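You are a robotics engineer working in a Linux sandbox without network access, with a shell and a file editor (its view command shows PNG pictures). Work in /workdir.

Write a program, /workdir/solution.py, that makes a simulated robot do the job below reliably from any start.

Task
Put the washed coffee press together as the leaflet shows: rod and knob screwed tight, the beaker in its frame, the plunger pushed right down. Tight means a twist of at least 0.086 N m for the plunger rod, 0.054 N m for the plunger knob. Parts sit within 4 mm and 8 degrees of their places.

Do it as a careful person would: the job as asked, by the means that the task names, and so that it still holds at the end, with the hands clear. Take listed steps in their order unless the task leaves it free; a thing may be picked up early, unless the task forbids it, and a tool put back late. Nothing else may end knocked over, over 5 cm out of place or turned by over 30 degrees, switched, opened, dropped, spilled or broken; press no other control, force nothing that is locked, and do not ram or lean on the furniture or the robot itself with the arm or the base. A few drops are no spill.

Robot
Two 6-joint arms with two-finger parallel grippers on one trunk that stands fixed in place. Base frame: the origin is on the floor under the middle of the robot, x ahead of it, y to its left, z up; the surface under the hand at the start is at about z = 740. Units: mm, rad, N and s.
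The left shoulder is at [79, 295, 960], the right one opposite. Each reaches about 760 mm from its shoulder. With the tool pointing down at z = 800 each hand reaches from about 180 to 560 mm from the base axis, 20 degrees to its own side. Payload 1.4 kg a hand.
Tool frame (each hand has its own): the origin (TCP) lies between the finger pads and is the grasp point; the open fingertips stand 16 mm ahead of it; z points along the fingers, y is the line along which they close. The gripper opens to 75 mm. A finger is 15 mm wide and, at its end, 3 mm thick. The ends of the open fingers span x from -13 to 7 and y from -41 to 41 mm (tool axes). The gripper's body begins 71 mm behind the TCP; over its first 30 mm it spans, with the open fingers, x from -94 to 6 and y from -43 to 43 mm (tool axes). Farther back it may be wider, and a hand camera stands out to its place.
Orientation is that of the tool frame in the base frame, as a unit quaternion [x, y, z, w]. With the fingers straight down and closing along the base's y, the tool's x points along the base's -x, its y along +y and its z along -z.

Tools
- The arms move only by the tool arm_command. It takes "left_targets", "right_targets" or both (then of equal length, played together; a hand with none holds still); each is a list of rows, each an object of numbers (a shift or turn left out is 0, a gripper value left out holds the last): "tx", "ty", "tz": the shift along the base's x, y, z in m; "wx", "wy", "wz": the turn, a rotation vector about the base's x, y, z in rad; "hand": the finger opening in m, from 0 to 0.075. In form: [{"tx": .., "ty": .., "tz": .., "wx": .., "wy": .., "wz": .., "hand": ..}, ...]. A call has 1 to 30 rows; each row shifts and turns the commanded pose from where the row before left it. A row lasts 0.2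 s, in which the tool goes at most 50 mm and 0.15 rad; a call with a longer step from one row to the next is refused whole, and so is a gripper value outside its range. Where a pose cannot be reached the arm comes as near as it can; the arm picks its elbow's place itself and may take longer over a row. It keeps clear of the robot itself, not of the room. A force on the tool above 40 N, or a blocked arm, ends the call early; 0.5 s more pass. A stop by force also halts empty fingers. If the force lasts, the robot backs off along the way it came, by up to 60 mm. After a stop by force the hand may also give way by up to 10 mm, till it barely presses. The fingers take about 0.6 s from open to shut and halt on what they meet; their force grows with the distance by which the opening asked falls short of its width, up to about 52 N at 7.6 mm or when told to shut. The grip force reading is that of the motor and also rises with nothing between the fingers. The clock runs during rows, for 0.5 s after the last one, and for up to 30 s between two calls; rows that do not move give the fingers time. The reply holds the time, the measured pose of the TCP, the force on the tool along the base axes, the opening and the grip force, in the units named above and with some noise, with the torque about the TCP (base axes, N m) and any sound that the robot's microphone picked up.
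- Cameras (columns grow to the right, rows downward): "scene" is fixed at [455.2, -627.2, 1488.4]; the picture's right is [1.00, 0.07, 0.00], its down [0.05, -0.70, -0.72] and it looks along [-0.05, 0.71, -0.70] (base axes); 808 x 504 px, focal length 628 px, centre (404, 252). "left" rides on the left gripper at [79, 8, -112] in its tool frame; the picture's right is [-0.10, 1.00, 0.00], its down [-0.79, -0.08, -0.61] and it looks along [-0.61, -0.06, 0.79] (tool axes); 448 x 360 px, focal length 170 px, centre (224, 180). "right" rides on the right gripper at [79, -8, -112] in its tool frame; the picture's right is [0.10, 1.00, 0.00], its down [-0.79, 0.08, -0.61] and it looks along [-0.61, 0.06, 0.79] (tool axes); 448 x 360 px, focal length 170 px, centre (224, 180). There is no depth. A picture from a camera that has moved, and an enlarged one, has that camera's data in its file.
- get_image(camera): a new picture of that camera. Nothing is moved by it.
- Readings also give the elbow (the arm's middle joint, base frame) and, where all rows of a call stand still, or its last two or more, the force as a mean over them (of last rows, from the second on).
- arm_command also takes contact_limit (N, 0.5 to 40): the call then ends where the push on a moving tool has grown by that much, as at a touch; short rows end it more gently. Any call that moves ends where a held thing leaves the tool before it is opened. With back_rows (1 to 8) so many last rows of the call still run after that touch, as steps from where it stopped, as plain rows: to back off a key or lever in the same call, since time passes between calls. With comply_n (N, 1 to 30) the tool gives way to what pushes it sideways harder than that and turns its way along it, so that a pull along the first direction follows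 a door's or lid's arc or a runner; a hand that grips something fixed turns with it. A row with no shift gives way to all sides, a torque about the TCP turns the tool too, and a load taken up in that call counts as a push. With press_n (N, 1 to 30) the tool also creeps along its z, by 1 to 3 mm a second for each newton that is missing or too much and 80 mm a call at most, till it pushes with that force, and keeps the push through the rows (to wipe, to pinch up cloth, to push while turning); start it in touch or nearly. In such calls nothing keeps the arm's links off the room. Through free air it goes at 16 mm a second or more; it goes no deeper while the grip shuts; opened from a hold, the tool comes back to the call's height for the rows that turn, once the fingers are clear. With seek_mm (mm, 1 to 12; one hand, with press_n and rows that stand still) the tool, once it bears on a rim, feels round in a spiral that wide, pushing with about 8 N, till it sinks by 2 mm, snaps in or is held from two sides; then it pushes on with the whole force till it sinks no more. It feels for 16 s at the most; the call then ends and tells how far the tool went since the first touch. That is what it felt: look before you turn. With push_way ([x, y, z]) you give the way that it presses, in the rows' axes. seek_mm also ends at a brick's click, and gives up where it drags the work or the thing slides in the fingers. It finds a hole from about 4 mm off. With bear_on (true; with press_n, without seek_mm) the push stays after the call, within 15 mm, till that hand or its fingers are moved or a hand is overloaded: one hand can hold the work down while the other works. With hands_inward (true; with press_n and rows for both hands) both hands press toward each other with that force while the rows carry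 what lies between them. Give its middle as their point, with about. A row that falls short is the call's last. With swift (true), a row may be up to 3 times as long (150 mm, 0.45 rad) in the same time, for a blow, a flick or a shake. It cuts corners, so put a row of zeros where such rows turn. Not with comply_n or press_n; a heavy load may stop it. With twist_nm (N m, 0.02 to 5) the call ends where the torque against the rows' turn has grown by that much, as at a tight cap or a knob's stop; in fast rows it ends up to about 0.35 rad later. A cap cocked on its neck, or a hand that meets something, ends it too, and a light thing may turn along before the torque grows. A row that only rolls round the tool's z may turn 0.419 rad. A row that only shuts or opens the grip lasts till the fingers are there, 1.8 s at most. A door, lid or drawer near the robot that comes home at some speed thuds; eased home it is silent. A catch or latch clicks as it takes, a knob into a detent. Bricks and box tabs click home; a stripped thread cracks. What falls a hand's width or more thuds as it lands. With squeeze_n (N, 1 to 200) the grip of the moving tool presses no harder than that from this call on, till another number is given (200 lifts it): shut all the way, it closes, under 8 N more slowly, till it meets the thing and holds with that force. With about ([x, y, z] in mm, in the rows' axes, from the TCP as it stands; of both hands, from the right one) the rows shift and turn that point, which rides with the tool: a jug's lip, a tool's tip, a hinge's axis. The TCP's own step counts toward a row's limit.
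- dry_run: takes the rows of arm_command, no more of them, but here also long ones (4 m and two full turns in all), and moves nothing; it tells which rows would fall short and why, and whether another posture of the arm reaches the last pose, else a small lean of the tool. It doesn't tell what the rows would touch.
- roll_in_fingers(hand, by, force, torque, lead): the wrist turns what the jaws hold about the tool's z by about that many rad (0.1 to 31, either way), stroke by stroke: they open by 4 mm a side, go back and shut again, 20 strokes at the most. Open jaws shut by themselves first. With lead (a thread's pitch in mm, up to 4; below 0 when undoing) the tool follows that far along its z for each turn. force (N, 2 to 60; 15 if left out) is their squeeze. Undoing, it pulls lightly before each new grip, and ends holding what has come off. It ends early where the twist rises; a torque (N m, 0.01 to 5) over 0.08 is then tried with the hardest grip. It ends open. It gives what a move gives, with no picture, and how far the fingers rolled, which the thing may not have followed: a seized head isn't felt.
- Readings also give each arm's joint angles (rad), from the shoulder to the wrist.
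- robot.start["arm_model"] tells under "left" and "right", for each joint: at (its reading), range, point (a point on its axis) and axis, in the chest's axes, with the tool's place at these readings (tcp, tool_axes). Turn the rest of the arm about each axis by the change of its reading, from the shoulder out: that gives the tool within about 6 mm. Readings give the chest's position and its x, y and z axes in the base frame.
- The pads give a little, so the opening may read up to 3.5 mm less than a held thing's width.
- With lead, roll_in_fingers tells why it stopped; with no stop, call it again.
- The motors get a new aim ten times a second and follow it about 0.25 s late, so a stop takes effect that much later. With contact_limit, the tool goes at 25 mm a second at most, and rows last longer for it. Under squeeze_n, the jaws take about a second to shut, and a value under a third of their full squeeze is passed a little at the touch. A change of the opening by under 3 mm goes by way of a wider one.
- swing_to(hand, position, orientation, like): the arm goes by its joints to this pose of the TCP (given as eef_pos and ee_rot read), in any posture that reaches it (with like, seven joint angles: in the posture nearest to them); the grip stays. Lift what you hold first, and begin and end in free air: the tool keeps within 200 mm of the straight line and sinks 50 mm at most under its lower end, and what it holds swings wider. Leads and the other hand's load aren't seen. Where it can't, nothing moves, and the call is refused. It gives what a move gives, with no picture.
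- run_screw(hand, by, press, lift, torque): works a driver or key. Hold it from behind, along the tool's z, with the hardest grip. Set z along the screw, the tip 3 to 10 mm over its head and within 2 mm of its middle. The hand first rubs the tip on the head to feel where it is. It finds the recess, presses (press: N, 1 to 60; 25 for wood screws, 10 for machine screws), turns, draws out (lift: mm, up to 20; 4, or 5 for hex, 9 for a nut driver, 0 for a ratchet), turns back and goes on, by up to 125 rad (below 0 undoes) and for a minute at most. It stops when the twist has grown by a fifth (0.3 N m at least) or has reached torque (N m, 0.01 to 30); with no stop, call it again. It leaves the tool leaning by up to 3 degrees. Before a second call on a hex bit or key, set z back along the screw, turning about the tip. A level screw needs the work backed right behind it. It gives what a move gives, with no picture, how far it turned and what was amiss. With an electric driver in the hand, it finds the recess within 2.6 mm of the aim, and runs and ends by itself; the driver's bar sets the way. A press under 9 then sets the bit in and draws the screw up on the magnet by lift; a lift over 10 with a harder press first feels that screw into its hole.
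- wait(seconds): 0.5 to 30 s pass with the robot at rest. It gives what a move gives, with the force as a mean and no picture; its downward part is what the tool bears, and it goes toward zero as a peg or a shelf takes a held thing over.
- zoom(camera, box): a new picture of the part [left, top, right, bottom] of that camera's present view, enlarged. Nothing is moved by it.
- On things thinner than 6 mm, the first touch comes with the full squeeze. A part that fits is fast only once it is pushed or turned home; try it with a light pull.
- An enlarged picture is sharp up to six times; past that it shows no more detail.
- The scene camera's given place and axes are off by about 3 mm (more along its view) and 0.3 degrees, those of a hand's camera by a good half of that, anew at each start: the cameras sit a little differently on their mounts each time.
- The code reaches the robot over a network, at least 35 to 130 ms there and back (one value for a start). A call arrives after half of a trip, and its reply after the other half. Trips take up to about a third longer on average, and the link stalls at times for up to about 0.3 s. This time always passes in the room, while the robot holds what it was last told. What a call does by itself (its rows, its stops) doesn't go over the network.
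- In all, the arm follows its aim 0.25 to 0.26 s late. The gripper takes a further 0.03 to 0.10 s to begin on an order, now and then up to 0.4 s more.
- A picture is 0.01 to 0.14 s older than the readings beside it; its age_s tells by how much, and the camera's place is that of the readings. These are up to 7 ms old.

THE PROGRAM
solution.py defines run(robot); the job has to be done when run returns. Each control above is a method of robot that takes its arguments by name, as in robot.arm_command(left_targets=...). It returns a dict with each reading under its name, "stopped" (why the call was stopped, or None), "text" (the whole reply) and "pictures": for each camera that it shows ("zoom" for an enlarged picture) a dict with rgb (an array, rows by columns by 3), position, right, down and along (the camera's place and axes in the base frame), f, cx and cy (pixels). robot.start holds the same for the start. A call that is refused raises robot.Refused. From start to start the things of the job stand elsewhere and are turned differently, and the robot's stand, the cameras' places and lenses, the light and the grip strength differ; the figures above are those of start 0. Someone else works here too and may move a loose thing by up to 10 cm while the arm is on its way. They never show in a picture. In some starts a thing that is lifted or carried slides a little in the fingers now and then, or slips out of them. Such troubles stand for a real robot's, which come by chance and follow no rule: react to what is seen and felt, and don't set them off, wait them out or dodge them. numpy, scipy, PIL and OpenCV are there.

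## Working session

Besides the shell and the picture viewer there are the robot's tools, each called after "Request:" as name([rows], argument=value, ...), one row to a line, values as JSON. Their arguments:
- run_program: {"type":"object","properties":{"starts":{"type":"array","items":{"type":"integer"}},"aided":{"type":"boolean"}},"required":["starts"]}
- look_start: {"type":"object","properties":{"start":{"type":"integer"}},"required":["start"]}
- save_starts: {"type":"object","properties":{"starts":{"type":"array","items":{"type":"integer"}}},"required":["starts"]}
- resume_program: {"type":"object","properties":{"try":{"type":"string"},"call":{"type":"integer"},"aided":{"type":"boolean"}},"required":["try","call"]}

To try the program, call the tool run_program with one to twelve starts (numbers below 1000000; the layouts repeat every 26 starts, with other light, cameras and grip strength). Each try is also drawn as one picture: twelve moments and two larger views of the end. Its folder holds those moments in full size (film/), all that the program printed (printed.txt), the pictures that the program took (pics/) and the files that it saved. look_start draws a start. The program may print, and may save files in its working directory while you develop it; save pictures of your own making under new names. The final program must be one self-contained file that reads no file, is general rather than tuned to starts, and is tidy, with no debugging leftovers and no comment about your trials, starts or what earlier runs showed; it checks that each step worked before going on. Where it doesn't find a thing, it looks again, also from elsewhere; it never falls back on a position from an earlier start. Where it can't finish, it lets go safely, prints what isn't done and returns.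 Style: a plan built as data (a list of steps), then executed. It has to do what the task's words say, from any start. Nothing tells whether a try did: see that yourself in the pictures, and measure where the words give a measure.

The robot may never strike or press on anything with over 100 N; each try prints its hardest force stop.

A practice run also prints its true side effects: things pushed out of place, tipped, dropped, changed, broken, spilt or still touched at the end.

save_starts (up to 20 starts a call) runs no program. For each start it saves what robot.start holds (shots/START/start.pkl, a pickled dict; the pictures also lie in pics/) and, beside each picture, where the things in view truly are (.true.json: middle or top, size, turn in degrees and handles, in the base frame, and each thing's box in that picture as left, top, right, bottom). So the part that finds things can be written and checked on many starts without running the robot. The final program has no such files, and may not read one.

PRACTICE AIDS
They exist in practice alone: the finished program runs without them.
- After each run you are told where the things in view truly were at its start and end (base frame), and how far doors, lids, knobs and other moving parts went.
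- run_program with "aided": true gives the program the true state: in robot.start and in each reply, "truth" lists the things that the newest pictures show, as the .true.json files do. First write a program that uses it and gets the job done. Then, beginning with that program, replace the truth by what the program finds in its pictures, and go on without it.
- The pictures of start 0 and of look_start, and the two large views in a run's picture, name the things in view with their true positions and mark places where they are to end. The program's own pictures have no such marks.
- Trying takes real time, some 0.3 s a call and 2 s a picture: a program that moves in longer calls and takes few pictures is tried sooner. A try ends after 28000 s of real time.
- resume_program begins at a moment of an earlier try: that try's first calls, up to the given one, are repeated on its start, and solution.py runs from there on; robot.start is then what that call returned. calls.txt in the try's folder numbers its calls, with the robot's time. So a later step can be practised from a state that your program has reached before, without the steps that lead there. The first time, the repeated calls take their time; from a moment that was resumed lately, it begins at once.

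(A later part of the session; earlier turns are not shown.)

```bash
cd /workdir; cat src/a_geometry.py src/b_shapes.py src/d_belief.py
```

```text
"""Puts a coffee press together with two soft arms, guided by their hand cameras.

PLAN, at the end of the file, lists the steps. The parts are found by laying their known outlines on the edges in the
pictures. Every sighting feeds one filter, which holds the poses of the parts and the errors of the arms' readings.
While one hand sets a part on another, the other hand's camera watches from the side. Each step checks its result by
sight or by twist; after a mishap the hands draw back, the table is searched again, and the step is taken up anew.

Lengths are in mm, angles in rad, forces in N, twists in N m; poses are 4 x 4 matrices in the base frame.
"""
from collections import namedtuple
from contextlib import suppress
from dataclasses import dataclass
from itertools import islice, product

import cv2
import numpy as np
from numpy.linalg import inv, norm
from scipy.spatial.transform import Rotation

TABLE = 740.0
X, Y, Z = np.eye(3)


class Trouble(Exception):
    """A step did not work out."""


# ---------------------------------------------------------------- geometry

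def turn(vector):
    return cv2.Rodrigues(np.asarray(vector, float))[0]


def rotvec(matrix):
    return Rotation.from_matrix(matrix).as_rotvec()


def frame(position, rotation=np.eye(3)):
    pose = np.eye(4)
    pose[:3, :3], pose[:3, 3] = rotation, position
    return pose


def apply(pose, points):
    return np.asarray(points, float) @ pose[:3, :3].T + pose[:3, 3]


def unit(vector):
    return vector / np.maximum(norm(vector, axis=-1, keepdims=True), 1e-12)


def difference(a, b):
    """Shift and turn that take pose b to pose a."""
    return np.r_[a[:3, 3] - b[:3, 3], rotvec(a[:3, :3] @ b[:3, :3].T)]


def moved(pose, step):
    return frame(pose[:3, 3] + step[:3], turn(step[3:]) @ pose[:3, :3])


def spun(pose, centre, vector):
    """The pose turned by a rotation vector about a point."""
    return frame(centre, turn(vector)) @ frame(-centre) @ pose


def lean_between(a, b):
    """The rotation vector that takes direction a to direction b."""
    axis = np.cross(a, b)
    return unit(axis) * np.arctan2(norm(axis), a @ b)


def pointing(position, yaw, tilt):
    """Tool pose with the fingers leaning by tilt from straight down, towards the heading yaw."""
    return frame(position, turn(Z * yaw) @ turn(Y * (np.pi - tilt)))


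def heading(tool):
    return np.arctan2(-tool[0, 1], tool[1, 1])


def camera_pose(picture):
    axes = np.array([picture["right"], picture["down"], picture["along"]]).T
    return frame(picture["position"], Rotation.from_matrix(axes).as_matrix())


# ---------------------------------------------------------------- arm kinematics

# From the shoulder out: each joint's axis, the link behind it, its range, and the moving masses in kg.
AXES = np.array([Z, Y, Y, Y, X, Z])
LINKS = np.array([[20, 0, 0], [0, 0, 264], [-60, 0, 245], [0, 0, 73.5], [0, 0, 0], [44, 0, 166.6]])
LOWEST = np.array([-2.2, -1.2, 0.5, -1.45, -1.3, -1.95])
HIGHEST = np.array([2.2, 1.9, 2.9, 1.45, 1.3, 1.95])
MASSES = np.array([1.4, 1.0, 0.45, 0.4, 0.7])


class Posture:
    """An arm's links at given joint angles."""

    def __init__(self, base, angles):
        self.frames = []
        rotation, point = np.eye(3), base
        for axis, link, angle in zip(AXES, LINKS, angles):
            rotation = rotation @ turn(axis * angle)
            self.frames.append(frame(point, rotation))
            point = point + rotation @ link
        self.frames = np.array(self.frames)
        self.tool = frame(point, rotation)
        self.points = self.frames[:, :3, 3]
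        self.axes = np.einsum("nij,nj->ni", self.frames[:, :3, :3], AXES)

    def jacobian(self, point):
        return np.vstack([np.cross(self.axes, point - self.points).T, self.axes.T])

    def weight(self):
        """The torque of the arm's own weight about each joint, in N m."""
        centres = np.vstack([(self.points[1:5] + self.points[2:]) / 2, apply(self.tool, [-38, 0, -100])])
        levers = centres[None] - self.points[:, None]
        torques = np.einsum("jmk,jk->jm", np.cross(levers, -Z), self.axes) * MASSES * 0.00981
        return np.triu(torques, -1).sum(1)


def solve(base, tool):
    """The joint angles that give a tool pose, or None out of reach."""
    wrist = apply(tool, -LINKS[5]) - base
    swing = np.arctan2(wrist[1], wrist[0])
    axes = turn(-Z * swing) @ tool[:3, :3]
    pitch = np.arctan2(axes[0, 2], axes[2, 2]) % (2 * np.pi)
    out = np.hypot(*wrist[:2]) - LINKS[0, 0] - LINKS[3, 2] * np.sin(pitch)
    up = wrist[2] - LINKS[3, 2] * np.cos(pitch)
    upper, fore = norm(LINKS[1:3], axis=1)
    cosine = (out ** 2 + up ** 2 - upper ** 2 - fore ** 2) / (2 * upper * fore)
    if abs(cosine) > 1:
        return None
    bend = np.arccos(cosine)
    shoulder = np.arctan2(out, up) - np.arctan2(fore * np.sin(bend), upper + fore * cosine)
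    elbow = bend - np.arctan2(LINKS[2, 0], LINKS[2, 2])
    return np.array([swing, shoulder, elbow, pitch - shoulder - elbow,
                     -np.arcsin(axes[1, 2]), np.arctan2(axes[1, 0], axes[1, 1])])


# ---------------------------------------------------------------- the parts

@dataclass
class Shape:
    """A round part, with heights from its foot.

    rings (radius, height) and walls (radius, from, to) are its visible edges; solids (inner radius,
    outer radius, from, to) hide what lies behind them; marks (height, inner radius, outer radius,
    look, poor share, good share) tell it from other things; rest is its foot's height over the table,
    quality the share of its edges that a picture usually shows.
    """
    radius: float
    height: float
    rest: float = 0.0
    mass: float = 0.02
    quality: float = 0.65
    rings: tuple = ()
    walls: tuple = ()
    solids: tuple = ()
    ball: tuple = ()
    holes: tuple = ()
    marks: tuple = ()


SHAPES = {
    "cross plate": Shape(
        29, 18, rings=((29, 1.8), (29, 0), (24.9, 1.8), (24.9, 0), (9.1, 1.8), (3, 18)), walls=((4, 4, 16.5),),
        solids=((24.9, 29, 0, 1.8), (0, 4, 0, 17)),
        marks=((2, 25.5, 28.3, "grey", .25, .75), (2, 34, 40, "wood", .5, .95), (2, 13, 20, "wood", .25, .6),
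               (4, 0, 6, "grey", .3, .8))),
    "mesh disc": Shape(
        30, 1, rest=18, mass=0.01, quality=0.8, rings=((30.1, 0.8), (4.25, 0.8)), solids=((4.25, 30, -2.4, 0.8),),
        marks=((1, 14, 22, "grey", .75, .95), (1, 22, 27, "grey", .6, .95), (1, 35, 41, "wood", .5, .95),
               (1, 6, 20, "lit", .55, .85), (1, 0, 2.5, "wood", -.3, .3))),
    "spring plate": Shape(
        29.5, 4, rest=18, quality=0.6, rings=((9, 3.8), (4.25, 3.8), (28.8, 2.5)), holes=(8, 18, 4.3, 2.3),
        solids=((4.25, 28, 0, 2.3), (4.25, 9, 0, 3.8)),
        marks=((3, 7, 11, "grey", .5, .9), (3, 24, 27, "grey", .4, .8), (3, 16, 20, "wood", .05, .25),
               (3, 35, 41, "wood", .5, .95))),
    "rod": Shape(
        8, 148, rest=8, mass=0.04, quality=0.48, rings=((8, 0), (8, 16), (3, 139), (2, 148)),
        walls=((8, 1, 15), (3, 26, 137), (2.5, 140, 147)),
        solids=((0, 8, 0, 16), (0, 3, 16, 139), (0, 2.5, 139, 147.5)),
        marks=((17, 0, 6, "grey", .2, .8), (8, 12, 17, "wood", .5, .9), (16, 8, 8, "rim", .1, .6),
               (145, 0, 2, "grey", .1, .7))),
    "lid": Shape(
        35.5, 38, mass=0.04, quality=0.6, rings=((35.5, 13), (29.5, 0.3), (9.2, 36.6)), walls=((9.2, 26, 36),),
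        solids=((3.4, 9.2, 20, 36.6), (28, 29.5, 0.3, 13), (3.4, 35.5, 12.5, 13), (3.4, 33.6, 11.8, 13.6),
                (3.4, 28, 13, 18), (3.4, 18, 18, 23)),
        marks=((17, 15, 30, "grey", .45, .8), (13, 41, 47, "wood", .45, .9), (33, 0, 7, "dark", .4, .85),
               (17, 18, 30, "lit", .5, .9))),
    "knob": Shape(
        13.3, 25, mass=0.01, quality=0.73, ball=(13.2, 12), solids=((0, 11, 5, 19), (0, 7, 1, 23)),
        marks=((12, 0, 10, "dark", .5, .9), (12, 0, 10, "grey", .3, .7), (12, 20, 27, "wood", .6, .95),
               (12, 20, 27, "lit", .6, .95))),
    "frame": Shape(
        37, 73, quality=0.68, rings=((36.8, 73), (34.2, 55.5), (36.8, 5.5)), solids=((34.2, 35, 55.5, 72),),
        marks=((6, 0, 30, "grey", .2, .6), (73, 36.8, 36.8, "rim", .1, .6), (5.5, 36.8, 36.8, "rim", .05, .5))),
    "beaker": Shape(
        33, 118.5, mass=0.1, quality=0.62, rings=((33.1, 118.4), (31.7, 118.6), (32.6, 1)), walls=((33, 5, 112),),
        solids=((31.6, 32.3, 0, 117.5),), marks=((118.5, 32.3, 32.3, "rim", .1, .7),)),
}


def hidden_by_solids(solids, points, eye, margin):
    """Which points have one of the solids, grown by margin, between them and the eye."""
    if not len(solids):
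        return np.zeros(len(points), bool)
    inner, outer, low, high = np.array(solids, float).T[:, :, None]
    ray = eye - points
    rise = np.where(abs(ray[:, 2]) < 1e-6, 1e-6, ray[:, 2])
    ends = np.array([(low - margin - points[:, 2]) / rise, (high + margin - points[:, 2]) / rise])
    first, last = np.clip(ends.min(0), 0, 1), np.clip(ends.max(0), 0, 1)
    nearest = np.clip(-(points * ray)[:, :2].sum(1) / np.maximum((ray[:, :2] ** 2).sum(1), 1e-9), first, last)
    radii = norm(points[:, :2] + np.array([first, last, nearest])[..., None] * ray[:, :2], axis=-1)
    return ((last > first) & (radii[2] < outer + margin) & (radii[:2].max(0) > inner - margin)).any(0)


def hidden_by_hand(opening, points, eye):
    """Which points, in the tool's frame, lie behind the fingers or the gripper's body."""
    half = opening / 2
    blocks = [[(0, 0, 1, 18), (0, 0, -1, 70), (1, 0, 0, 8), (-1, 0, 1.1, 25), (0, -side, 0, 1 - half),
               (0, side, .36, half + 10.5)] for side in (1, -1)]
    blocks.append([(0, 0, 1, -56), (0, 0, -1, 200), (1, 0, 0, 6), (-1, 0, 0, 96), (0, 1, 0, 48), (0, -1, 0, 48)])
    blocks = np.array(blocks)
    room = blocks[..., 3:] - blocks[..., :3] @ points.T
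    rate = blocks[..., :3] @ (eye - points).T
    limit = room / np.where(abs(rate) < 1e-9, 1e-9, rate)
    first, last = np.where(rate < 0, limit, 0).max(1), np.where(rate >= 0, limit, 1).min(1)
    return (np.minimum(last, 1) > np.maximum(first, 0)).any(0)


# ---------------------------------------------------------------- what the robot believes

class Belief:
    """One Kalman filter over the errors of both arms and the poses of all things."""

    def __init__(self):
        self.mean, self.covariance = np.zeros(0), np.zeros((0, 0))

    def add(self, deviation, mean=0.0):
        index = slice(len(self.mean), len(self.mean) + len(deviation))
        self.mean = np.pad(self.mean, (0, len(deviation)))
        self.covariance = np.pad(self.covariance, (0, len(deviation)))
        self.reset(index, mean, deviation)
        return index

    def reset(self, index, mean, deviation, like=None):
        """Sets a block anew; like is the Jacobian of what it is derived from."""
        rows = np.zeros_like(self.covariance[index]) if like is None else like @ self.covariance
        self.mean[index], self.covariance[index], self.covariance[:, index] = mean, rows, rows.T
        self.covariance[index, index] = 0 if like is None else rows @ like.T
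        self.loosen(index, deviation)

    def loosen(self, index, deviation):
        self.covariance[index, index] += np.diag(np.square(deviation))

    def fade(self, index, keep, deviation):
        self.mean[index] *= keep
        self.covariance[index] *= keep
        self.covariance[:, index] *= keep
        self.loosen(index, np.sqrt(1 - keep ** 2) * np.asarray(deviation))

    def surprise(self, model, noise):
        """How many deviations a measurement lies from what is expected."""
        residual, jacobian = model()
        return np.sqrt(residual @ np.linalg.solve(jacobian @ self.covariance @ jacobian.T + noise, residual))

    def update(self, model, noise):
        """Takes in a measurement; model gives its residual and Jacobian at the present mean."""
        prior = self.mean
        for _ in range(3):
            residual, jacobian = model()
            gain = np.linalg.solve(jacobian @ self.covariance @ jacobian.T + noise, jacobian @ self.covariance).T
            self.mean = prior + gain @ (residual + jacobian @ (self.mean - prior))
        rest = np.eye(len(prior)) - gain @ jacobian
        self.covariance = rest @ self.covariance @ rest.T + gain @ noise @ gain.T


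def spread(across, up, lean):
    """Deviations of a pose."""
    return np.array([across, across, up, lean, lean, lean])


class Thing:
    """A part, or a stack of parts on one axis, that stands in the room or rides in a hand."""

    def __init__(self, belief, name):
        self.belief, self.name, self.shape = belief, name, SHAPES[name]
        self.parts = {name: 0.0}
        self.index, self.axes = belief.add(np.ones(6)), np.eye(3)
        self.holder, self.known, self.merit = None, False, 0.0
        self.rest, self.fallen, self.handle = self.shape.rest, False, None
        self.base, self.level, self.origin = None, 0.0, None

    @property
    def stack(self):
        return [(SHAPES[name], foot) for name, foot in self.parts.items()]

    @property
    def face(self):
        """The widest shape, by which the thing is recognised, and the height of its foot."""
        return max(self.stack, key=lambda entry: entry[0].radius)

    @property
    def local(self):
        """The pose in the frame of the hand that holds it, else in the room."""
        state = self.belief.mean[self.index]
        return frame(state[:3], turn(state[3:]) @ self.axes)

    @property
    def pose(self):
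        return self.holder.tool @ self.local if self.holder else self.local

    @property
    def foot(self):
        return self.pose[:3, 3]

    @property
    def axis(self):
        return self.pose[:3, 2]

    @property
    def height(self):
        return max(foot + shape.height for shape, foot in self.stack)

    def point(self, height):
        return self.foot + self.axis * height

    def put(self, local, deviation, holder=None, like=None):
        self.axes, self.holder, self.known = local[:3, :3], holder, True
        self.belief.reset(self.index, np.r_[local[:3, 3], 0, 0, 0], deviation, like)

    def stand(self, place, deviation, guide=None):
        """Takes it to stand upright on its support, about at a place that is known from the thing guide."""
        like = guide and guide.jacobian() * spread(1, 0, 0)[:, None]
        up, lean = (3 + self.rest, 0.08) if self.fallen else (0.2, 0.003)
        self.put(frame([*place[:2], TABLE + self.rest]), spread(deviation, up, lean), like=like)

    def mount(self, base, level, doubt):
        """Takes it to sit on the axis of a standing thing, about at a level, and to be measured on its own."""
        base.parts = {name: foot for name, foot in base.parts.items() if name not in self.parts}
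        self.put(base.pose @ frame(Z * level), spread(0.25, doubt, 0.01), like=base.jacobian())
        self.base, self.level = base, level

    def merge(self, level):
        """Makes it a part of the thing that it sits on."""
        self.base.parts.update({name: level + foot for name, foot in self.parts.items()})
        self.known, self.level = False, level

    def jacobian(self):
        result = self.holder.jacobian(self.foot) if self.holder else np.zeros((6, len(self.belief.mean)))
        result[:, self.index] = np.kron(np.eye(2), self.holder.tool[:3, :3] if self.holder else np.eye(3))
        return result

    def columns(self):
        """Upright cylinders (x, y, radius, top) that enclose it."""
        return [(*self.foot[:2], shape.radius, self.foot[2] + foot + shape.height) for shape, foot in self.stack]

    def handle_columns(self):
        """Upright cylinders that enclose the frame's handle, or every place where it may be."""
        if self.name != "frame":
            return []
        if self.handle is None:
            return [(*self.foot[:2], 84, self.foot[2] + 107)]
        return [(*(self.foot + self.handle * out)[:2], 8, self.foot[2] + top)
                for out, top in ((48, 99), (60, 107), (73, 101))]

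    def balls(self, pose=np.eye(4)):
        """Balls (x, y, z, radius) that roughly cover it in a pose."""
        result = []
        for shape, foot in self.stack:
            rim = [] if shape.radius < 15 else 0.85 * shape.radius * np.exp(1j * np.arange(8) * np.pi / 4)
            for height in np.linspace(0, shape.height, int(1.5 + shape.height / 25)):
                result.append((0, 0, foot + height, min(shape.radius, 8)))
                result += [(point.real, point.imag, foot + height, 6) for point in rim]
        result = np.array(result)
        return np.c_[apply(pose, result[:, :3]), result[:, 3]]
```

```bash
cd /workdir; cat src/e_arm.py src/g_plan.py
```

```text
# ---------------------------------------------------------------- moving an arm

OPEN = 75.0
# For each joint: N m a rad of lead, rad of friction a N m of load, and the deviation of its play.
STIFFNESS = np.array([80, 80, 80, 10, 10, 10])
GEAR_FRICTION = np.array([0, 1.9, 1.9, 0, 0, 0]) / 1000
PLAY = np.array([2.5, 2, 2, 2.5, 2.5, 4]) / 1000
# Balls that cover an arm: (link, x, y, z, radius) in a link's frame, (x, y, z, radius) in the tool's.
LINK_BALLS = ((1, 0, 0, 100, 45), (1, 0, 0, 180, 45), (1, 0, 0, 264, 55), (2, -60, 0, 60, 45), (2, -60, 0, 130, 36),
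              (2, -60, 0, 190, 36), (2, -60, 0, 245, 38), (3, -65, 0, 73, 44), (4, 0, 0, 0, 38))
HAND_BALLS = ((-44, 0, -125, 35), (-15, 24, -86, 27), (-15, -24, -86, 27), (-72, 24, -86, 27), (-72, -24, -86, 27),
              (30, 0, -135, 14), (58, 0, -132, 14), (84, 0, -124, 25))
FINGER_BALLS = ((0, 2, 11, 6), (-4, 4, 0, 10), (-10, 7, -17, 15), (-13, 11, -38, 18), (-38, 11, -36, 18),
                (-14, 13, -56, 18), (-45, 13, -56, 18), (-74, 13, -56, 18))


class Arm:
    """One arm: where its tool truly is, and how to move it in spite of soft, sticking joints."""

    def __init__(self, robot, side, belief):
        self.robot, self.side, self.belief = robot, side, belief
        self.outward = 1 if side == "left" else -1
        self.base = np.array(robot.start["chest position"]) + [60, 300 * self.outward, 0.2]
        self.offset = belief.add(np.full(6, 0.03))
        self.gain = belief.add(np.full(6, 0.015))
        self.sag = belief.add([1e-5, 0.002, 0.002, 0.008, 0.008, 1e-5], [0, 0.001, 0.001, 0.008, 0.008, 0])
        self.play = belief.add(PLAY)
        self.mount = belief.add(spread(1.8, 1.8, 0.003))
        # How far an aim must lead each joint, forth and back, to keep it moving and to break it loose.
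        self.drag = np.array([[8, 7.5, 4.5, 17, 19, 16], [-7, -11.5, -11.5, -20, -18, -16]]) / 1000
        self.kick = np.array([[14, 27, 22, 21, 20, 20], [14, 32, 28, 21, 20, 20]]) / 1000
        self.held, self.angles = None, None
        self.take(robot.start)
        self.aim = self.angles
        picture = robot.start["pictures"][side]
        self.lens = inv(Posture(self.base, self.angles).tool) @ camera_pose(picture)
        self.focal, self.size = picture["f"], np.array(picture["rgb"].shape[1::-1])
        self.tone = wood_tone(picture["rgb"])

    def take(self, reply):
        """Takes the readings of a reply; the tool's position refines the rounded joint angles."""
        angles = np.delete(reply[self.side + "_joint angles"], 2) - [0, 0, 0, 0, np.pi / 2, 0]
        angles = angles * np.where([1, 0, 0, 0, 1, 1], -self.outward, 1)
        posture = Posture(self.base, angles)
        jacobian = posture.jacobian(posture.tool[:3, 3])[:3]
        miss = reply[self.side + "_eef_pos"] - posture.tool[:3, 3]
        self.note(angles + np.linalg.solve(jacobian.T @ jacobian + 300 ** 2 * np.eye(6), jacobian.T @ miss))
        self.opening, self.twist = reply[self.side + "_opening"], reply[self.side + "_moment"][2]
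        self.support = reply[self.side + "_wrist_force"][2]

    def note(self, angles):
        if self.angles is not None:
            travel = abs(angles - self.angles).max()
            self.belief.fade(self.play, np.exp(-travel / 0.1 - 0.05 * min(1, travel / 0.005)), PLAY)
        self.angles, self.torque = angles, Posture(self.base, angles).weight()

    # ---- the true pose

    def terms(self, angles, torque):
        """The errors of the joint readings: each is a block of the belief times a factor."""
        return (self.offset, 1), (self.play, 1), (self.gain, angles - [0, .4, 1.6, .8, 0, 0]), (self.sag, torque)

    def error(self, angles, torque):
        return sum(self.belief.mean[index] * factor for index, factor in self.terms(angles, torque))

    @property
    def true_angles(self):
        return self.angles + self.error(self.angles, self.torque)

    @property
    def posture(self):
        return Posture(self.base, self.true_angles)

    @property
    def tool(self):
        return self.posture.tool

    @property
    def eye(self):
        return self.tool @ moved(self.lens, self.belief.mean[self.mount])

    @property
    def home(self):
        """True joint angles at which the arm is out of the way, and holds its load upright."""
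        tilt = np.clip(np.arccos(-self.held.local[2, 2]) if self.held else 0, 0.35, 1.3)
        return solve(self.base, pointing([230 + 175 * np.sin(tilt), 300 * self.outward, 1030], 0, tilt))

    def jacobian(self, point, of_camera=False):
        """How a point on the hand, or one fixed to its camera, moves with the belief."""
        result, posture = np.zeros((6, len(self.belief.mean))), self.posture
        for index, factor in self.terms(self.angles, self.torque):
            result[:, index] = posture.jacobian(point) * factor
        if of_camera:
            axes = posture.tool[:3, :3]
            result[:, self.mount] = np.block([[axes, np.cross(axes.T, point - self.eye[:3, 3]).T], [0 * axes, axes]])
        return result

    def reading_for(self, true_angles):
        angles = true_angles - self.error(self.angles, self.torque)
        for _ in range(2):
            angles = true_angles - self.error(angles, Posture(self.base, angles).weight())
        return angles

    def solve(self, tool, margin=0.0):
        """True joint angles for a tool pose, or None where the joints cannot give it."""
        angles = solve(self.base, tool)
        if angles is None:
            return None
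        reading = angles - self.belief.mean[self.offset]
        return angles if np.all((reading > LOWEST + margin) & (reading < HIGHEST - margin)) else None

    def balls(self, true_angles, opening):
        """Balls (x, y, z, radius) that cover the links and the hand, and others that cover the fingers."""
        posture = Posture(self.base, true_angles)
        links = [(*apply(posture.frames[link], centre), radius) for link, *centre, radius in LINK_BALLS]
        hand, fingers = np.array(HAND_BALLS, float), np.array(FINGER_BALLS) + [0, opening / 2, 0, 0]
        fingers = np.vstack([fingers, fingers * [1, -1, 1, 1]])
        for balls in (hand, fingers):
            balls[:, :3] = apply(posture.tool, balls[:, :3])
        return np.vstack([links, hand]), fingers, posture.tool

    # ---- commands

    def command(self, rows, **options):
        reply = self.robot.arm_command(**{self.side + "_targets": rows}, **options)
        self.take(reply)
        if reply["stopped"] or "out of reach" in reply["text"]:
            self.anchor()
            raise Trouble(f"the {self.side} arm {reply['stopped'] or 'fell short'}")

    def send(self, aims, swift=False):
        """Leads the motors through joint aims, a row or more for each."""
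        rows, last = [], Posture(self.base, self.aim).tool
        for aim in aims:
            whole = difference(Posture(self.base, aim).tool, last)
            count = int(max(norm(whole[:3]) / 45, norm(whole[3:]) / 0.14) / (3 if swift else 1)) + 1
            for between in np.linspace(self.aim, aim, count + 1)[1:]:
                pose = Posture(self.base, between).tool
                step = difference(pose, last) / [1000, 1000, 1000, 1, 1, 1]
                rows.append(dict(zip(("tx", "ty", "tz", "wx", "wy", "wz"), step.tolist())))
                last = pose
            self.aim = aim
        for first in range(0, len(rows), 30):
            self.command(rows[first:first + 30], swift=swift)

    def grip(self, opening, force=200):
        """Sets the fingers and waits for them."""
        self.command([{"hand": opening / 1000}] + [{"tx": 0.0}] * (0 if opening else 2), squeeze_n=force)

    def bearing(self, angles, push=0.0):
        """How far the aims must lie from the joints to bear the load and to push down with a force."""
        posture = Posture(self.base, angles)
        weight = 9.81 * sum(shape.mass for shape, _ in self.held.stack) if self.held else 0
        return posture.jacobian(posture.tool[:3, 3])[2] * (weight - push) / 1000 / STIFFNESS

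    def rest(self, push=0.0):
        """Aims that leave the joints where they are."""
        return self.angles + self.drag.mean(0) + self.bearing(self.angles, push)

    def leads(self, path, push=0.0):
        """Aims for a path of true joint angles; each leads its joint by its friction, which grows with its load."""
        aims, last, lead = [], self.angles, self.drag.mean(0)
        for angles, force in zip(map(self.reading_for, path), np.broadcast_to(push, len(path))):
            step, last = angles - last, angles
            forth, back = self.drag + np.outer([1, -1], GEAR_FRICTION * abs(Posture(self.base, angles).weight()))
            lead = np.where(step > 2e-4, forth, np.where(step < -2e-4, back, lead))
            aims.append(angles + lead + self.bearing(angles, force))
        return aims

    def follow(self, path, push=0.0, touch=False, swift=False):
        """Goes through true joint angles and comes to rest at the last.

        Unless it is meant to touch, it learns from what it fell short, or finds that something is in the way.
        """
        aims, end, run = self.leads(path, push), self.reading_for(path[-1]), np.zeros(6)
        for step in np.diff([self.true_angles, *path], axis=0):
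            run = np.where(run * step < 0, 0, run) + step
        self.send(aims + [aims[-1]] * 2 + [end + self.drag.mean(0) + self.bearing(end, np.max(push))], swift)
        if touch:
            return
        if norm(difference(Posture(self.base, path[-1]).tool, self.tool)[:3]) > 18:
            self.anchor()
            raise Trouble(f"something is in the way of the {self.side} arm")
        miss = np.clip(end - self.angles, -0.02, 0.02) * (abs(run) > 0.015)
        self.drag += miss * (0.15 + 0.3 * np.array([run > 0, run < 0]))

    def line(self, start, goal, pace=12.0):
        """True joint angles along the straight line between two tool poses, or None out of reach."""
        step = difference(goal, start)
        count = int(max(norm(step[:3]) / pace, norm(step[3:]) / 0.1)) + 2
        path = [self.solve(moved(start, step * share), -0.06) for share in np.linspace(0, 1, count + 1)[1:]]
        return None if any(angles is None for angles in path) else path

    def swing(self, tool, centre):
        """How far to the left of the way from the shoulder to centre a tool pose heads."""
        return (heading(tool) - np.arctan2(*(centre - self.base)[1::-1]) + np.pi) % (2 * np.pi) - np.pi

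    def swung(self, tool, centre, swing):
        """A tool pose turned to a swing, about the upright through centre."""
        return spun(tool, centre, Z * (swing - self.swing(tool, centre)))

    def arc(self, tool, centre, *swings, pace=0.22):
        """True joint angles that take a tool pose from the present swing through others, as far as they reach."""
        ends = [self.swing(self.tool, centre), *swings]
        path = [self.solve(self.swung(tool, centre, swing), -0.06) for first, last in zip(ends, ends[1:])
                for swing in np.linspace(first, last, int(abs(last - first) / pace) + 3)[1:]]
        return [angles for angles in path if angles is not None] or [self.true_angles]

    def glide(self, goal, pace=12.0, **options):
        path = self.line(self.tool, goal, pace)
        if path is None:
            raise Trouble(f"the {self.side} arm cannot reach its goal")
        self.follow(path, **options)

    def anchor(self):
        """Gives the aims anew as a pose, since rows only ever shift them."""
        self.aim = self.rest()
        pose = Posture(self.base, self.aim).tool
        with suppress(self.robot.Refused):
            self.take(self.robot.swing_to(hand=self.side, position=pose[:3, 3].tolist(),
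                                          orientation=Rotation.from_matrix(pose[:3, :3]).as_quat().tolist()))

    def nudge(self, step):
        """Turns joints by a few mrad with one short pulse, and learns how hard they stick."""
        before, way = self.angles, np.sign(step) * (abs(step) > 3e-4)
        index = (way < 0).astype(int), np.arange(6)
        size = np.minimum(abs(step), 0.012)
        self.send([self.rest() + way * (self.kick[index] + size / 0.35), self.rest()])
        short = size - (self.angles - before) * way
        self.kick[index] += abs(way) * np.clip(1.5 * short, -0.005, 0.004)

    def trim(self, point, goal, free, tolerance):
        """Brings a point of the hand onto the line through goal along free, chiefly with the wrist."""
        local, across = apply(inv(self.tool), point), np.eye(3) - np.outer(free, free) / (free @ free)
        for _ in range(6):
            point = apply(self.tool, local)
            miss = across @ (goal - point)
            if norm(miss) < tolerance:
                return
            ease = np.array([0, 0, .08, 1, 1, 0])
            jacobian = across @ self.posture.jacobian(point)[:3] * ease
            self.nudge(ease * np.linalg.solve(jacobian.T @ jacobian + np.eye(6), jacobian.T @ miss))

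    def reach(self, goal, tolerance=1.5):
        """Glides to a tool pose and works off what the joints fell short."""
        for again in range(4):
            self.glide(goal)
            miss = goal[:3, 3] - self.tool[:3, 3]
            if abs(miss @ goal[:3, 2]) < tolerance and norm(miss) < 5:
                break
            if again and norm(miss) > 9:
                raise Trouble(f"the {self.side} arm falls short of its goal")
        self.trim(self.tool[:3, 3], goal[:3, 3], goal[:3, 2], tolerance / 2)

    def descend(self, point, depth):
        """Takes a point of the hand down by the shoulder alone; the other joints stick, which keeps the way true."""
        shoulder = np.eye(6)[1] / -self.posture.jacobian(point)[2, 1]
        self.follow([self.true_angles + shoulder * down for down in np.linspace(0, depth, 9)[1:]], touch=True)

    def wiggle(self, centre, push):
        """Twists the tool to and fro about the upright through centre while it pushes down."""
        now = self.swing(self.tool, centre)
        self.follow(self.arc(self.tool, centre, now + 0.3, now - 0.3, now, pace=0.11), push, touch=True)


# ---------------------------------------------------------------- choosing poses and ways

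def gap_to_columns(balls, columns):
    """The least clearance between balls (x, y, z, radius) and upright cylinders (x, y, radius, top)."""
    if not len(columns) or not len(balls):
        return np.inf
    out = norm(balls[:, None, :2] - columns[:, :2], axis=2) - columns[:, 2]
    up = balls[:, 2:3] - columns[:, 3]
    return (np.hypot(np.maximum(out, 0), np.maximum(up, 0)) + np.minimum(np.maximum(out, up), 0) - balls[:, 3:]).min()


def gap_to_trunk(balls):
    """The least clearance from the robot's beam, its shoulders and its mast."""
    x, y, z, radius = balls.T
    gaps = np.array([np.maximum(x - 157, z - 880), np.maximum(x - 125, z - 1030), np.hypot(x, y) - 100])
    return (gaps - radius).min()


def lifted(tool, height, back=0.0):
    """A tool pose raised, and drawn back against its heading."""
    return frame(Z * height - back * np.cross(tool[:3, 1], Z)) @ tool


class Planner(Scene):
    """Finds poses and ways that keep the arms clear of the things and of each other."""

    def gauge(self, arm, opening, touching=(), load=None, alone=False, sink=0.0):
        """A function that gives an arm's least clearance at true joint angles.

        The fingers and the load (a thing and its pose in the hand) may meet the things in touching, and then
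        the table and the fixtures too. With alone, the other arm is taken to be out of the way; with sink, to be
        about to come down that far.
        """
        others = [column for thing in self.standing(touching) for column in thing.columns()]
        near = [column for thing in touching if not thing.holder for column in thing.columns()]
        handles = [column for thing in self.standing() for column in thing.handle_columns()]
        loose = others + ([] if touching else self.fixtures)
        for_links, for_fingers = np.array(others + near + handles + self.fixtures), np.array(loose + handles)
        for_load = np.array(loose + [column for thing in self.standing(touching) for column in thing.handle_columns()])
        other = self.other(arm)
        facing = np.vstack(other.balls(other.home if alone else other.true_angles, other.opening)[:2])
        if other.held and not alone:
            facing = np.vstack([facing, other.held.balls(other.held.pose)])
        if sink:
            facing = np.vstack([facing, facing - [0, 0, sink, 0]])
        carried = np.zeros((0, 4))
        if load:
            thing, pose = load
            carried = np.vstack([thing.balls(pose @ frame(-Z * drop)) for drop in {0, GRIPS[thing.name].slack}])

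        def gap(angles):
            links, fingers, tool = arm.balls(angles, opening)
            cargo = np.c_[apply(tool, carried[:, :3]), carried[:, 3]]
            both = np.vstack([links, fingers, cargo])
            low = links if touching else both
            apart = norm(both[:, None, :3] - facing[:, :3], axis=2) - both[:, 3:] - facing[:, 3]
            return min(gap_to_columns(links, for_links), gap_to_columns(fingers, for_fingers),
                       gap_to_columns(cargo, for_load), gap_to_trunk(both[6:]),
                       (low[:, 2] - low[:, 3]).min() - TABLE, apart.min() - 10)
        return gap

    @staticmethod
    def strain(angles):
        """How awkward joint angles are."""
        return (0.3 * angles[5] ** 2 + angles[4] ** 2 + 10 * max(0, 1.15 - angles[2]) ** 2
                + 4 * max(0, abs(angles[3]) - 1.15) ** 2)

    def stance(self, arm, tool, centre, gap, shifts, headings=()):
        """The best turn of a tool pose about the upright through centre, as (cost, pose); no pose if none fits.

        The pose must also fit when it is lifted and drawn back by each of the shifts, and have one of the headings,
        if there are any.
        """
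        best, poses = (np.inf, None), [spun(tool, centre, Z * (yaw - heading(tool))) for yaw in headings]
        for pose in poses or [arm.swung(tool, centre, swing) for swing in np.linspace(-1.5, 1.5, 21)]:
            path = [arm.solve(lifted(pose, *shift), 0.05) for shift in [(0, 0), *shifts]]
            if any(angles is None for angles in path) or max(map(self.strain, path)) > best[0]:
                continue
            room = min(map(gap, path))
            cost = max(map(self.strain, path)) + 12 / max(room, 1)
            if room > 3 and cost < best[0]:
                best = cost, pose
        return best

    @staticmethod
    def sweep(arm, tool, centre, gap, swing):
        """The swings, leftmost and rightmost, to which a tool pose can turn from a swing and keep clear."""
        ends = []
        for step in (0.2, -0.2):
            end = swing
            while abs(end + step) < 1.65:
                angles = arm.solve(arm.swung(tool, centre, end + step), 0.06)
                if angles is None or angles[2] < 0.8 or gap(angles) < 8:
                    break
                end += step
            ends.append(end)
        return ends

    @staticmethod
    def raised(arm, pose, height):
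        """The pose lifted to a height, and drawn towards the shoulder as far as it must be to be reached."""
        pose = lifted(pose, max(0, height - pose[2, 3]))
        inward = unit((arm.base - pose[:3, 3]) * [1, 1, 0])
        for shift in range(0, 200, 10):
            for lean in (0, 0.15, 0.3):
                nearer = moved(pose, np.r_[inward * shift, np.cross(Z, inward) * lean * (shift > 0)])
                if arm.solve(nearer, 0.03) is not None:
                    return nearer
        return pose

    @staticmethod
    def exits(arm, angles, gap):
        """The three roomiest short ways, as true joint angles, that lead out of a tight place."""
        found, height = [], Posture(arm.base, angles).tool[2, 3]
        for step in product((-.5, -.25, 0, .25, .5), *[(-.2, 0, .2)] * 3, [0], [0]):
            way = np.linspace(angles, angles + step, 9)
            if np.all((way[-1] > LOWEST) & (way[-1] < HIGHEST)) and Posture(arm.base, way[-1]).tool[2, 3] > height - 30:
                rooms = np.array([gap(between) for between in way])
                if rooms.min() > min(rooms[0], 8) - 3:
                    found.append((min(rooms[1:].min(), 20) + min(rooms[-1], 60) / 3 - 5 * norm(step), list(way)))
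        return [way for _, way in sorted(found, key=lambda option: -option[0])[:3]]

    def bridge(self, arm, first, last, gap):
        """True joint angles that lead up, across and down from the first to the last, or None."""
        ends = [Posture(arm.base, angles).tool for angles in (first, last)]
        floor, best = min(gap(first), gap(last), 15) - 4, (8, None)
        for height in (0, 860, 910, 960, 1010, 1060, 1110) if arm.held else (930, 980, 1030, 1080, 1120, 0):
            up, down = (arm.line(pose, self.raised(arm, pose, height), 25) for pose in ends)
            if up is None or down is None:
                continue
            count = int(max(abs(down[-1] - up[-1]) / [.06, .06, .07, .1, .1, .12])) + 2
            across = list(np.linspace(up[-1], down[-1], count + 1)[1:])
            room = min(map(gap, across))
            if room > best[0] and min(map(gap, up + down)) > floor:
                best = room, up + across + down[-2::-1]
                if room > 35:
                    break
        return best[1]

    def route(self, arm, goal):
        """True joint angles that lead clear of everything to a tool pose, or None."""
        gap = self.gauge(arm, arm.opening, load=arm.held and (arm.held, arm.held.local))
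        end = arm.solve(goal, -0.06)
        if end is None:
            return None

        def ends():
            yield [arm.true_angles], [end]
            outs, backs = ([[angles], *self.exits(arm, angles, gap)] for angles in (arm.true_angles, end))
            yield from islice(product(outs, backs), 1, None)

        for out, back in ends():
            between = self.bridge(arm, out[-1], back[-1], gap)
            if between:
                return out[1:] + between + back[::-1]

    def travel(self, arm, goal):
        path = self.route(arm, goal)
        if path is None:
            self.retire(self.other(arm))
            path = self.route(arm, goal)
        if path is None:
            raise Trouble(f"no free way for the {arm.side} arm")
        arm.follow(path)
        arm.anchor()

    def retire(self, arm):
        """Takes an arm back to its own side."""
        if abs(arm.true_angles - arm.home).max() > 0.15:
            path = self.route(arm, Posture(arm.base, arm.home).tool)
            if path is None:
                raise Trouble(f"no free way back for the {arm.side} arm")
            arm.follow(path)

    def lookout(self, arm, points, things, across=None, tilts=(0.55, 0.75, 0.95, 1.15, 1.3)):
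        """A tool pose from which an arm's camera sees points on the things, if it can be at right angles to across."""
        centre, other = points.mean(0), self.other(arm)
        gap, back = self.gauge(arm, arm.opening, sink=45), inv(other.tool)
        solids = [([x, y, 0], [(0, radius, 0, top)]) for thing in self.standing(things) for x, y, radius, top in
                  thing.columns() + thing.handle_columns()]
        radial, best = np.arctan2(*(centre - arm.base)[1::-1]), (np.inf, None)
        for swing, tilt, distance in product(np.linspace(-1.2, 1.2, 13), tilts, (200, 240, 290, 350)):
            axes = pointing(centre, radial + swing, tilt)[:3, :3]
            sight = axes @ unit(Z - 0.1 * X)
            eye = centre - sight * distance
            pose = frame(eye - axes @ arm.lens[:3, 3], axes)
            angles = arm.solve(pose, 0.05)
            if angles is None:
                continue
            cost = distance / 200 + 0.3 * self.strain(angles) + 4 * (tilt - 0.8) ** 2
            if across is not None:
                cost += 3 * (unit(sight[:2]) @ unit(across[:2])) ** 2
            if cost < best[0]:
                hidden = [hidden_by_hand(other.opening, apply(back, points), apply(back, eye))]
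                hidden += [hidden_by_solids(solid, points - origin, eye - origin, 3) for origin, solid in solids]
                room = gap(angles)
                cost += 4 * np.any(hidden, 0).mean() + 15 / max(room, 1)
                if room > 20 and cost < best[0]:
                    best = cost, pose
        if best[1] is None:
            raise Trouble(f"the {arm.side} camera finds no place to look from")
        return best[1]

    def free_place(self, thing):
        """A place among the parts that is roomy, well in from the table's edge and near both arms."""
        columns = [column for other in self.standing([thing]) for column in other.columns() + other.handle_columns()]
        columns = np.array(columns + self.fixtures)
        table, among = self.table(), cv2.convexHull(np.float32([other.foot[:2] for other in self.standing()]))
        grid = product(range(250, 600, 8), range(-300, 301, 8))
        places = np.array([thing.foot[:2], *(spot for spot in grid if cv2.pointPolygonTest(among, spot, True) > -50)])
        inland = np.array([cv2.pointPolygonTest(table, tuple(place), True) for place in places])
        gaps = norm(places[:, None] - columns[:, :2], axis=2) - columns[:, 2]
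        crowding = np.maximum(np.where(columns[:, 3] > TABLE + 50, 100, 60) - gaps, 0).max(1)
        reach = np.array([norm(places - arm.base[:2], axis=1) for arm in self.arms]).max(0)
        cost = norm(np.maximum([crowding / 20, (reach - 440) / 30, (65 - inland) / 12], 0), axis=0) ** 2
        cost += 100 * (gaps.min(1) < 42)
        cost[0] -= 0.7
        return np.r_[places[cost.argmin()], TABLE]
```

```bash
cd /workdir; cat dev/hooks.py; cat dev/harness.py; cat dev/inject.py; cat dev/x_force.py; cat dev/dev_solution.py; cat dev/sm.sh dev/lg.sh
```

```text
from harness import *
import harness as H
from press import *
D=[1,1,1,57,57,57]
wrap(Job,'choose_grasp',lambda r,s,t,*a:log('grasp',t.name,r[0].side,'tilt %.2f'%np.arccos(-r[1][2,2]),r[0].solve(r[1])*57.3))
wrap(Arm,'grip',lambda r,s,o,*a,**k:log('  grip',s.side[0],o,'->',s.opening))
wrap(Arm,'glide',lambda r,s,g,*a,**k:log('  glide',s.side[0],'miss',difference(g,s.tool)*D))
st={}
wrap(Arm,'nudge',lambda r,s,d:log('  nudge',(d*1e3)[2:5],((s.angles-st['q'])*1e3)),lambda s,d:st.update(q=s.angles))
wrap(Arm,'descend',lambda r,s,p,d:log('descend %.1f'%d))
wrap(Scene,'refit',lambda r,s,a,v,t:log('   refit',t.name,r,t.foot-st['p']),lambda s,a,v,t:st.update(p=t.foot))
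wrap(Arm,'wiggle',lambda r,s,*d:log('wiggle'))
wrap(Planner,'travel',lambda r,s,a,g:log('  travel',a.side[0],g[:3,3],'miss',difference(g,a.tool)*D))
wrap(Job,'watch',lambda r,s,a,t,m,**k:log(' rel',a.held.point(m.entry)-t.point(m.mouth),'lean',lean_between(a.held.axis,t.axis)[:2]*57.3))
wrap(Job,'align',lambda r,s,*a:log('aligned %.1f'%r))
wrap(Job,'measure',lambda r,s,e,t,*a:log('level',t.name,r,'%.1f'%t.level,t.base.foot[:2]))
wrap(Job,'slide',lambda r,s,a,b,*k:log('slid to %.1f'%(a.held.foot-b.foot)[2],a.support))
_st=Job.stroke
def stroke(s,a,path,p):
    r=_st(a,path,p); log('stroke %.1f twist %.2f'%(abs(path[0]-path[-1])[5],r)); return r
Job.stroke=stroke
wrap(Job,'hangs',lambda r,s,a,b,l:log('hangs',r,a.held.foot-b.foot))
wrap(Job,'relocate',None,lambda s,a,t:log('RELOCATE',t.name))
wrap(Job,'insert',lambda r,s,t,*a,**k:log('inserted'))
last=[]
def tinit(s,*a): Exception.__init__(s,*a); last[:]=[a[0],[f.name for f in traceback.extract_stack()[-12:-1] if f.name not in('g','run','attempt')]]; log('TROUBLE',*last)
Trouble.__init__=tinit
wrap(Job,'recover',None,lambda s:log('RECOVER'))
wrap(Job,'lose_beaker',None,lambda s,a:log('LOSE BEAKER',a.opening))
wrap(Job,'set_down',None,lambda s,a,p,*k:log('SET DOWN',a.held.name,p))
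"""Development wrapper: logs, overlays, checkpoints."""
import sys,pickle,os,traceback,time
import numpy as np,cv2
import press as P
np.set_printoptions(precision=1,suppress=True,linewidth=200)
class Rec:
    def __init__(s,robot): s.r=robot; s.n=0; s.start=robot.start; s.Refused=robot.Refused; s.last=None; s.truth={}; s.clock=0
    def __getattr__(s,name):
        if name.startswith('__'): raise AttributeError(name)
        def f(**k):
            s.n+=1; r=getattr(s.r,name)(**k); s.last=r; s.clock=r.get('clock',s.clock)
            if r.get('truth'): s.truth.update({t['name']:t for t in r['truth']})
            if r.get('stopped'): log('STOP',r['stopped'])
            for l in r['text'].split('\n'):
                if any(w in l for w in('sound','heard','short','thud','click','crack','slid')): log('  TEXT',l[:200])
            return r
        return f
rec=None; views=[]
def log(*a): print(f'[{rec.n if rec else 0}]',*a,file=open('log.txt','a'))
def wrap(cls,name,after=None,before=None):
    f=getattr(cls,name)
    def g(s,*a,**k):
        if before: before(s,*a,**k)
        r=f(s,*a,**k)
        if after: after(r,s,*a,**k)
        return r
    setattr(cls,name,g)
fits=[]
wrap(P.View,'fit',lambda r,s,*a:fits.append((s,r)))
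def draw(view,fit,col):
    if fit is None: return
    for u,w in zip(view.project(fit.points),fit.weights): cv2.circle(view.over,tuple(np.round(u*4).astype(int).tolist()),3,col if w>.4 else (255,0,0),-1,cv2.LINE_AA,2)
def flush():
    while views:
        v=views.pop(); cv2.imwrite(f'v{v.n:04d}.jpg',v.over[...,::-1],[1,92])
def snapped(v,s,arm,box):
    flush(); v.n=rec.n; v.over=v.rgb.copy(); cv2.putText(v.over,f'{rec.n} {arm.side[0]}',(3,14),0,.5,(255,255,0)); views.append(v); cv2.imwrite(f'r{v.n:04d}.png',v.rgb[...,::-1])
    if DUMP:
        robot=s.robot; s.robot=None
        attach(s,None)
        pickle.dump((s,arm.side,dict(rgb=v.rgb,f=v.focal,cx=v.centre[0]+.5,cy=v.centre[1]+.5)),open(f's{v.n:04d}.pkl','wb')); attach(s,robot)
wrap(P.Scene,'snap',snapped); DUMP=True
sur=[0]
wrap(P.Belief,'surprise',lambda r,*a:sur.__setitem__(0,r))
pre={}
def tracked(ok,s,arm,view,t,*a):
    f=max([f for v,f in fits if f],key=lambda f:f.quality,default=None); draw(view,f,(0,255,0) if ok else (0,160,255))
    if not ok or VERBOSE: log(f'   {arm.side[0]} {t.name[:6]}',('ok' if ok else 'NO'),f'q{f.quality:.2f} n{len(f.points)} s{sur[0]:.1f}' if f else '-',f'sd{pre["sd"]:.1f}',t.foot-pre['p'] if ok else '')
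def pretrack(s,arm,view,t,*a): fits.clear(); sur[0]=-1; pre.update(p=t.foot,sd=s.doubt(arm,t)[1])
wrap(P.Scene,'track',tracked,pretrack); VERBOSE=True
def spotted(r,s,arm,view,things,roam=0):
    if things: log('   spot',arm.side[0],[(t.name[:6],*t.foot[:2].round().astype(int).tolist(),round(float(t.merit),1)) for t in r])
wrap(P.Scene,'spot',spotted)
def attach(job,robot):
    job.robot=robot
    for a in job.arms: a.robot=robot
    job.mishaps=(P.Trouble,robot.Refused,np.linalg.LinAlgError) if robot else None
def save(job,i):
    robot=job.robot; attach(job,None); pickle.dump((job,i,rec.n),open(f'step{i}.pkl','wb')); attach(job,robot)
def run(robot,resume=None,stop=99,extra=None):
    global rec
    rec=Rec(robot); first=0
    if resume: job,first,rec.n=pickle.load(open(resume,'rb')); attach(job,rec)
    else: job=P.Job(rec)
    if isinstance(first,str): first=99
    try:
        for i,(_,step,*args) in list(enumerate(P.PLAN))[first:stop]:
            save(job,i); log('STEP',i,_,'t',rec.clock,time.strftime('%H:%M:%S')); why=job.attempt(step,args)
            if why: log('GIVE UP',why); print(f'[{rec.n}] step {i}',why); job.give_up(); flush(); return
        save(job,min(stop,len(P.PLAN))); log('END',rec.clock,time.strftime('%H:%M:%S'))
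        if extra: extra(job)
    except Exception as e: log('FAIL',traceback.format_exc()); print(f'[{rec.n}]',repr(e))
    flush()
"""Deliberate faults, to exercise the recoveries."""
from harness import *
import press as P
from press import *
once=set()
def first(k):
    if k in once: return False
    once.add(k); log('INJECT',k); return True
def slid(mm):
    f=Job.close_on
    def g(s,arm,t,pose):
        if t.name=='beaker' and first('slide'):
            f(s,arm,t,lifted(pose,mm))
            if t.holder: s.belief.mean[t.index][:3]+=arm.tool[:3,:3].T@(Z*mm)
        else: f(s,arm,t,pose)
    Job.close_on=g
def not_hanging(name):
    f=Job.hangs
    def g(s,arm,base,level):
        p=base.foot
        if arm.held.name==name and first('hangs'): base.stand(p,6); return False
        return f(s,arm,base,level)
    Job.hangs=g
def lost(name):
    f=Job.align
    def g(s,arm,*a,**k):
        r=f(s,arm,*a,**k)
        if arm.held.name==name and first('lost'+name): raise Trouble('injected')
        return r
    Job.align=g
def slip_out(height=0):
    """After the first lift the fingers loosen, so that the beaker slides until they catch the lid."""
    f=Job.close_on
    def g(s,arm,t,pose):
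        f(s,arm,t,pose)
        if t.name=='beaker' and t.holder and first('slipout'):
            if height: arm.glide(lifted(arm.tool,height),6)
            arm.grip(67.5); arm.glide(lifted(arm.tool,55-height),6,touch=True); arm.grip(0,35); log('opening now',arm.opening)
    Job.close_on=g
import harness as H, hooks
from harness import log
from press import *
import press as P
def experiment(job):
    base=job.things['cross plate']; goal=base.point(18); parity=int(job.robot.start['left_eef_pos'][0]*10)
    for name in ('mesh disc','spring plate'):
        t=job.things[name]; GRIPS[name].width+=0
        for k in range(4):
            f=GRIPS[name].force=(30,48)[(k+parity)%2]
            try:
                arm=job.pick(t,goal,[base]); back=arm.tool; origin=t.origin
                w=arm.opening; gf=H.rec.last[arm.side+'_grasp_force']
                for _ in range(2):
                    job.carry(arm,goal,[base]); job.travel(arm,back)
                job.look(arm,t)
                log('EXP',name,'force',f,gf,arm.side,w,arm.opening,apply(t.local,Z*GRIPS[name].height))
                arm.reach(frame(origin+Z*3-t.foot)@job.upright(arm)); arm.descend(t.foot,4)
                job.release(arm); t.rest=18; t.stand(origin,2); arm.glide(lifted(arm.tool,45))
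            except job.mishaps as e:
                log('EXP DROP',name,'force',f,e)
                with suppress(*job.mishaps): job.recover()
                break
Job.between=staticmethod(lambda arm,thing:-8<arm.opening-GRIPS[thing.name].width<0)
def run(robot): H.run(robot,stop=2,extra=experiment)
import sys; sys.path.insert(0,'/workdir/dev')
import harness as H, hooks
def run(robot): H.run(robot)
#!/bin/sh
# sm.sh RUN : one summary a start
for d in /workdir/runs/$1_start*; do echo "== ${d##*/} $(cat $d/printed.txt | tr '\n' ' ' | cut -c1-200)"
awk '/STEP/{st=$3} /TROUBLE|GIVE|FAIL|RELOC|TEXT|STOP/{print "  s" st, $0} ' $d/log.txt | sed -E "s/'_run_module_as_main', |'_run_code', |'<module>', //g" | cut -c1-150
awk '/STEP/{st=$3; if(st==5||st==8) printf "\n  %s:", st==5?"rod":"knob"} /stroke/{if(st==5||st==8) printf " %s/%s", lv, substr($5,2)} /level/{lv=$5} /hangs/{h=h " " $3} /wiggle/{w=w " s" st} /slid/{s=s " " $4} /level (plunger|beaker|lid|mesh|spring)/{l=l " " $(NF>7&&($3=="mesh"||$3=="spring")?6:5)} END{print "\n  hangs" h, "| wiggle" w, "| slid" s, "| levels" l}' $d/log.txt | sed 1d
done
#!/bin/sh
# lg.sh RUN [from-call [to-call]] : the log without the routine lines
f=$(ls -d /workdir/runs/$1* | tail -1)/log.txt
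awk -v a=${2:-0} -v b=${3:-99999} '{n=$1; gsub(/[][]/,"",n); if (n+0>=a && n+0<=b) print}' $f | grep -v -E "${SKIP:-^\[[0-9]+\]   +(nudge|grip|glide|travel|[lr] [a-z ]+ ok|spot)|\]  rel}" | sed -E 's/ +/ /g' | cut -c1-${W:-170}
```

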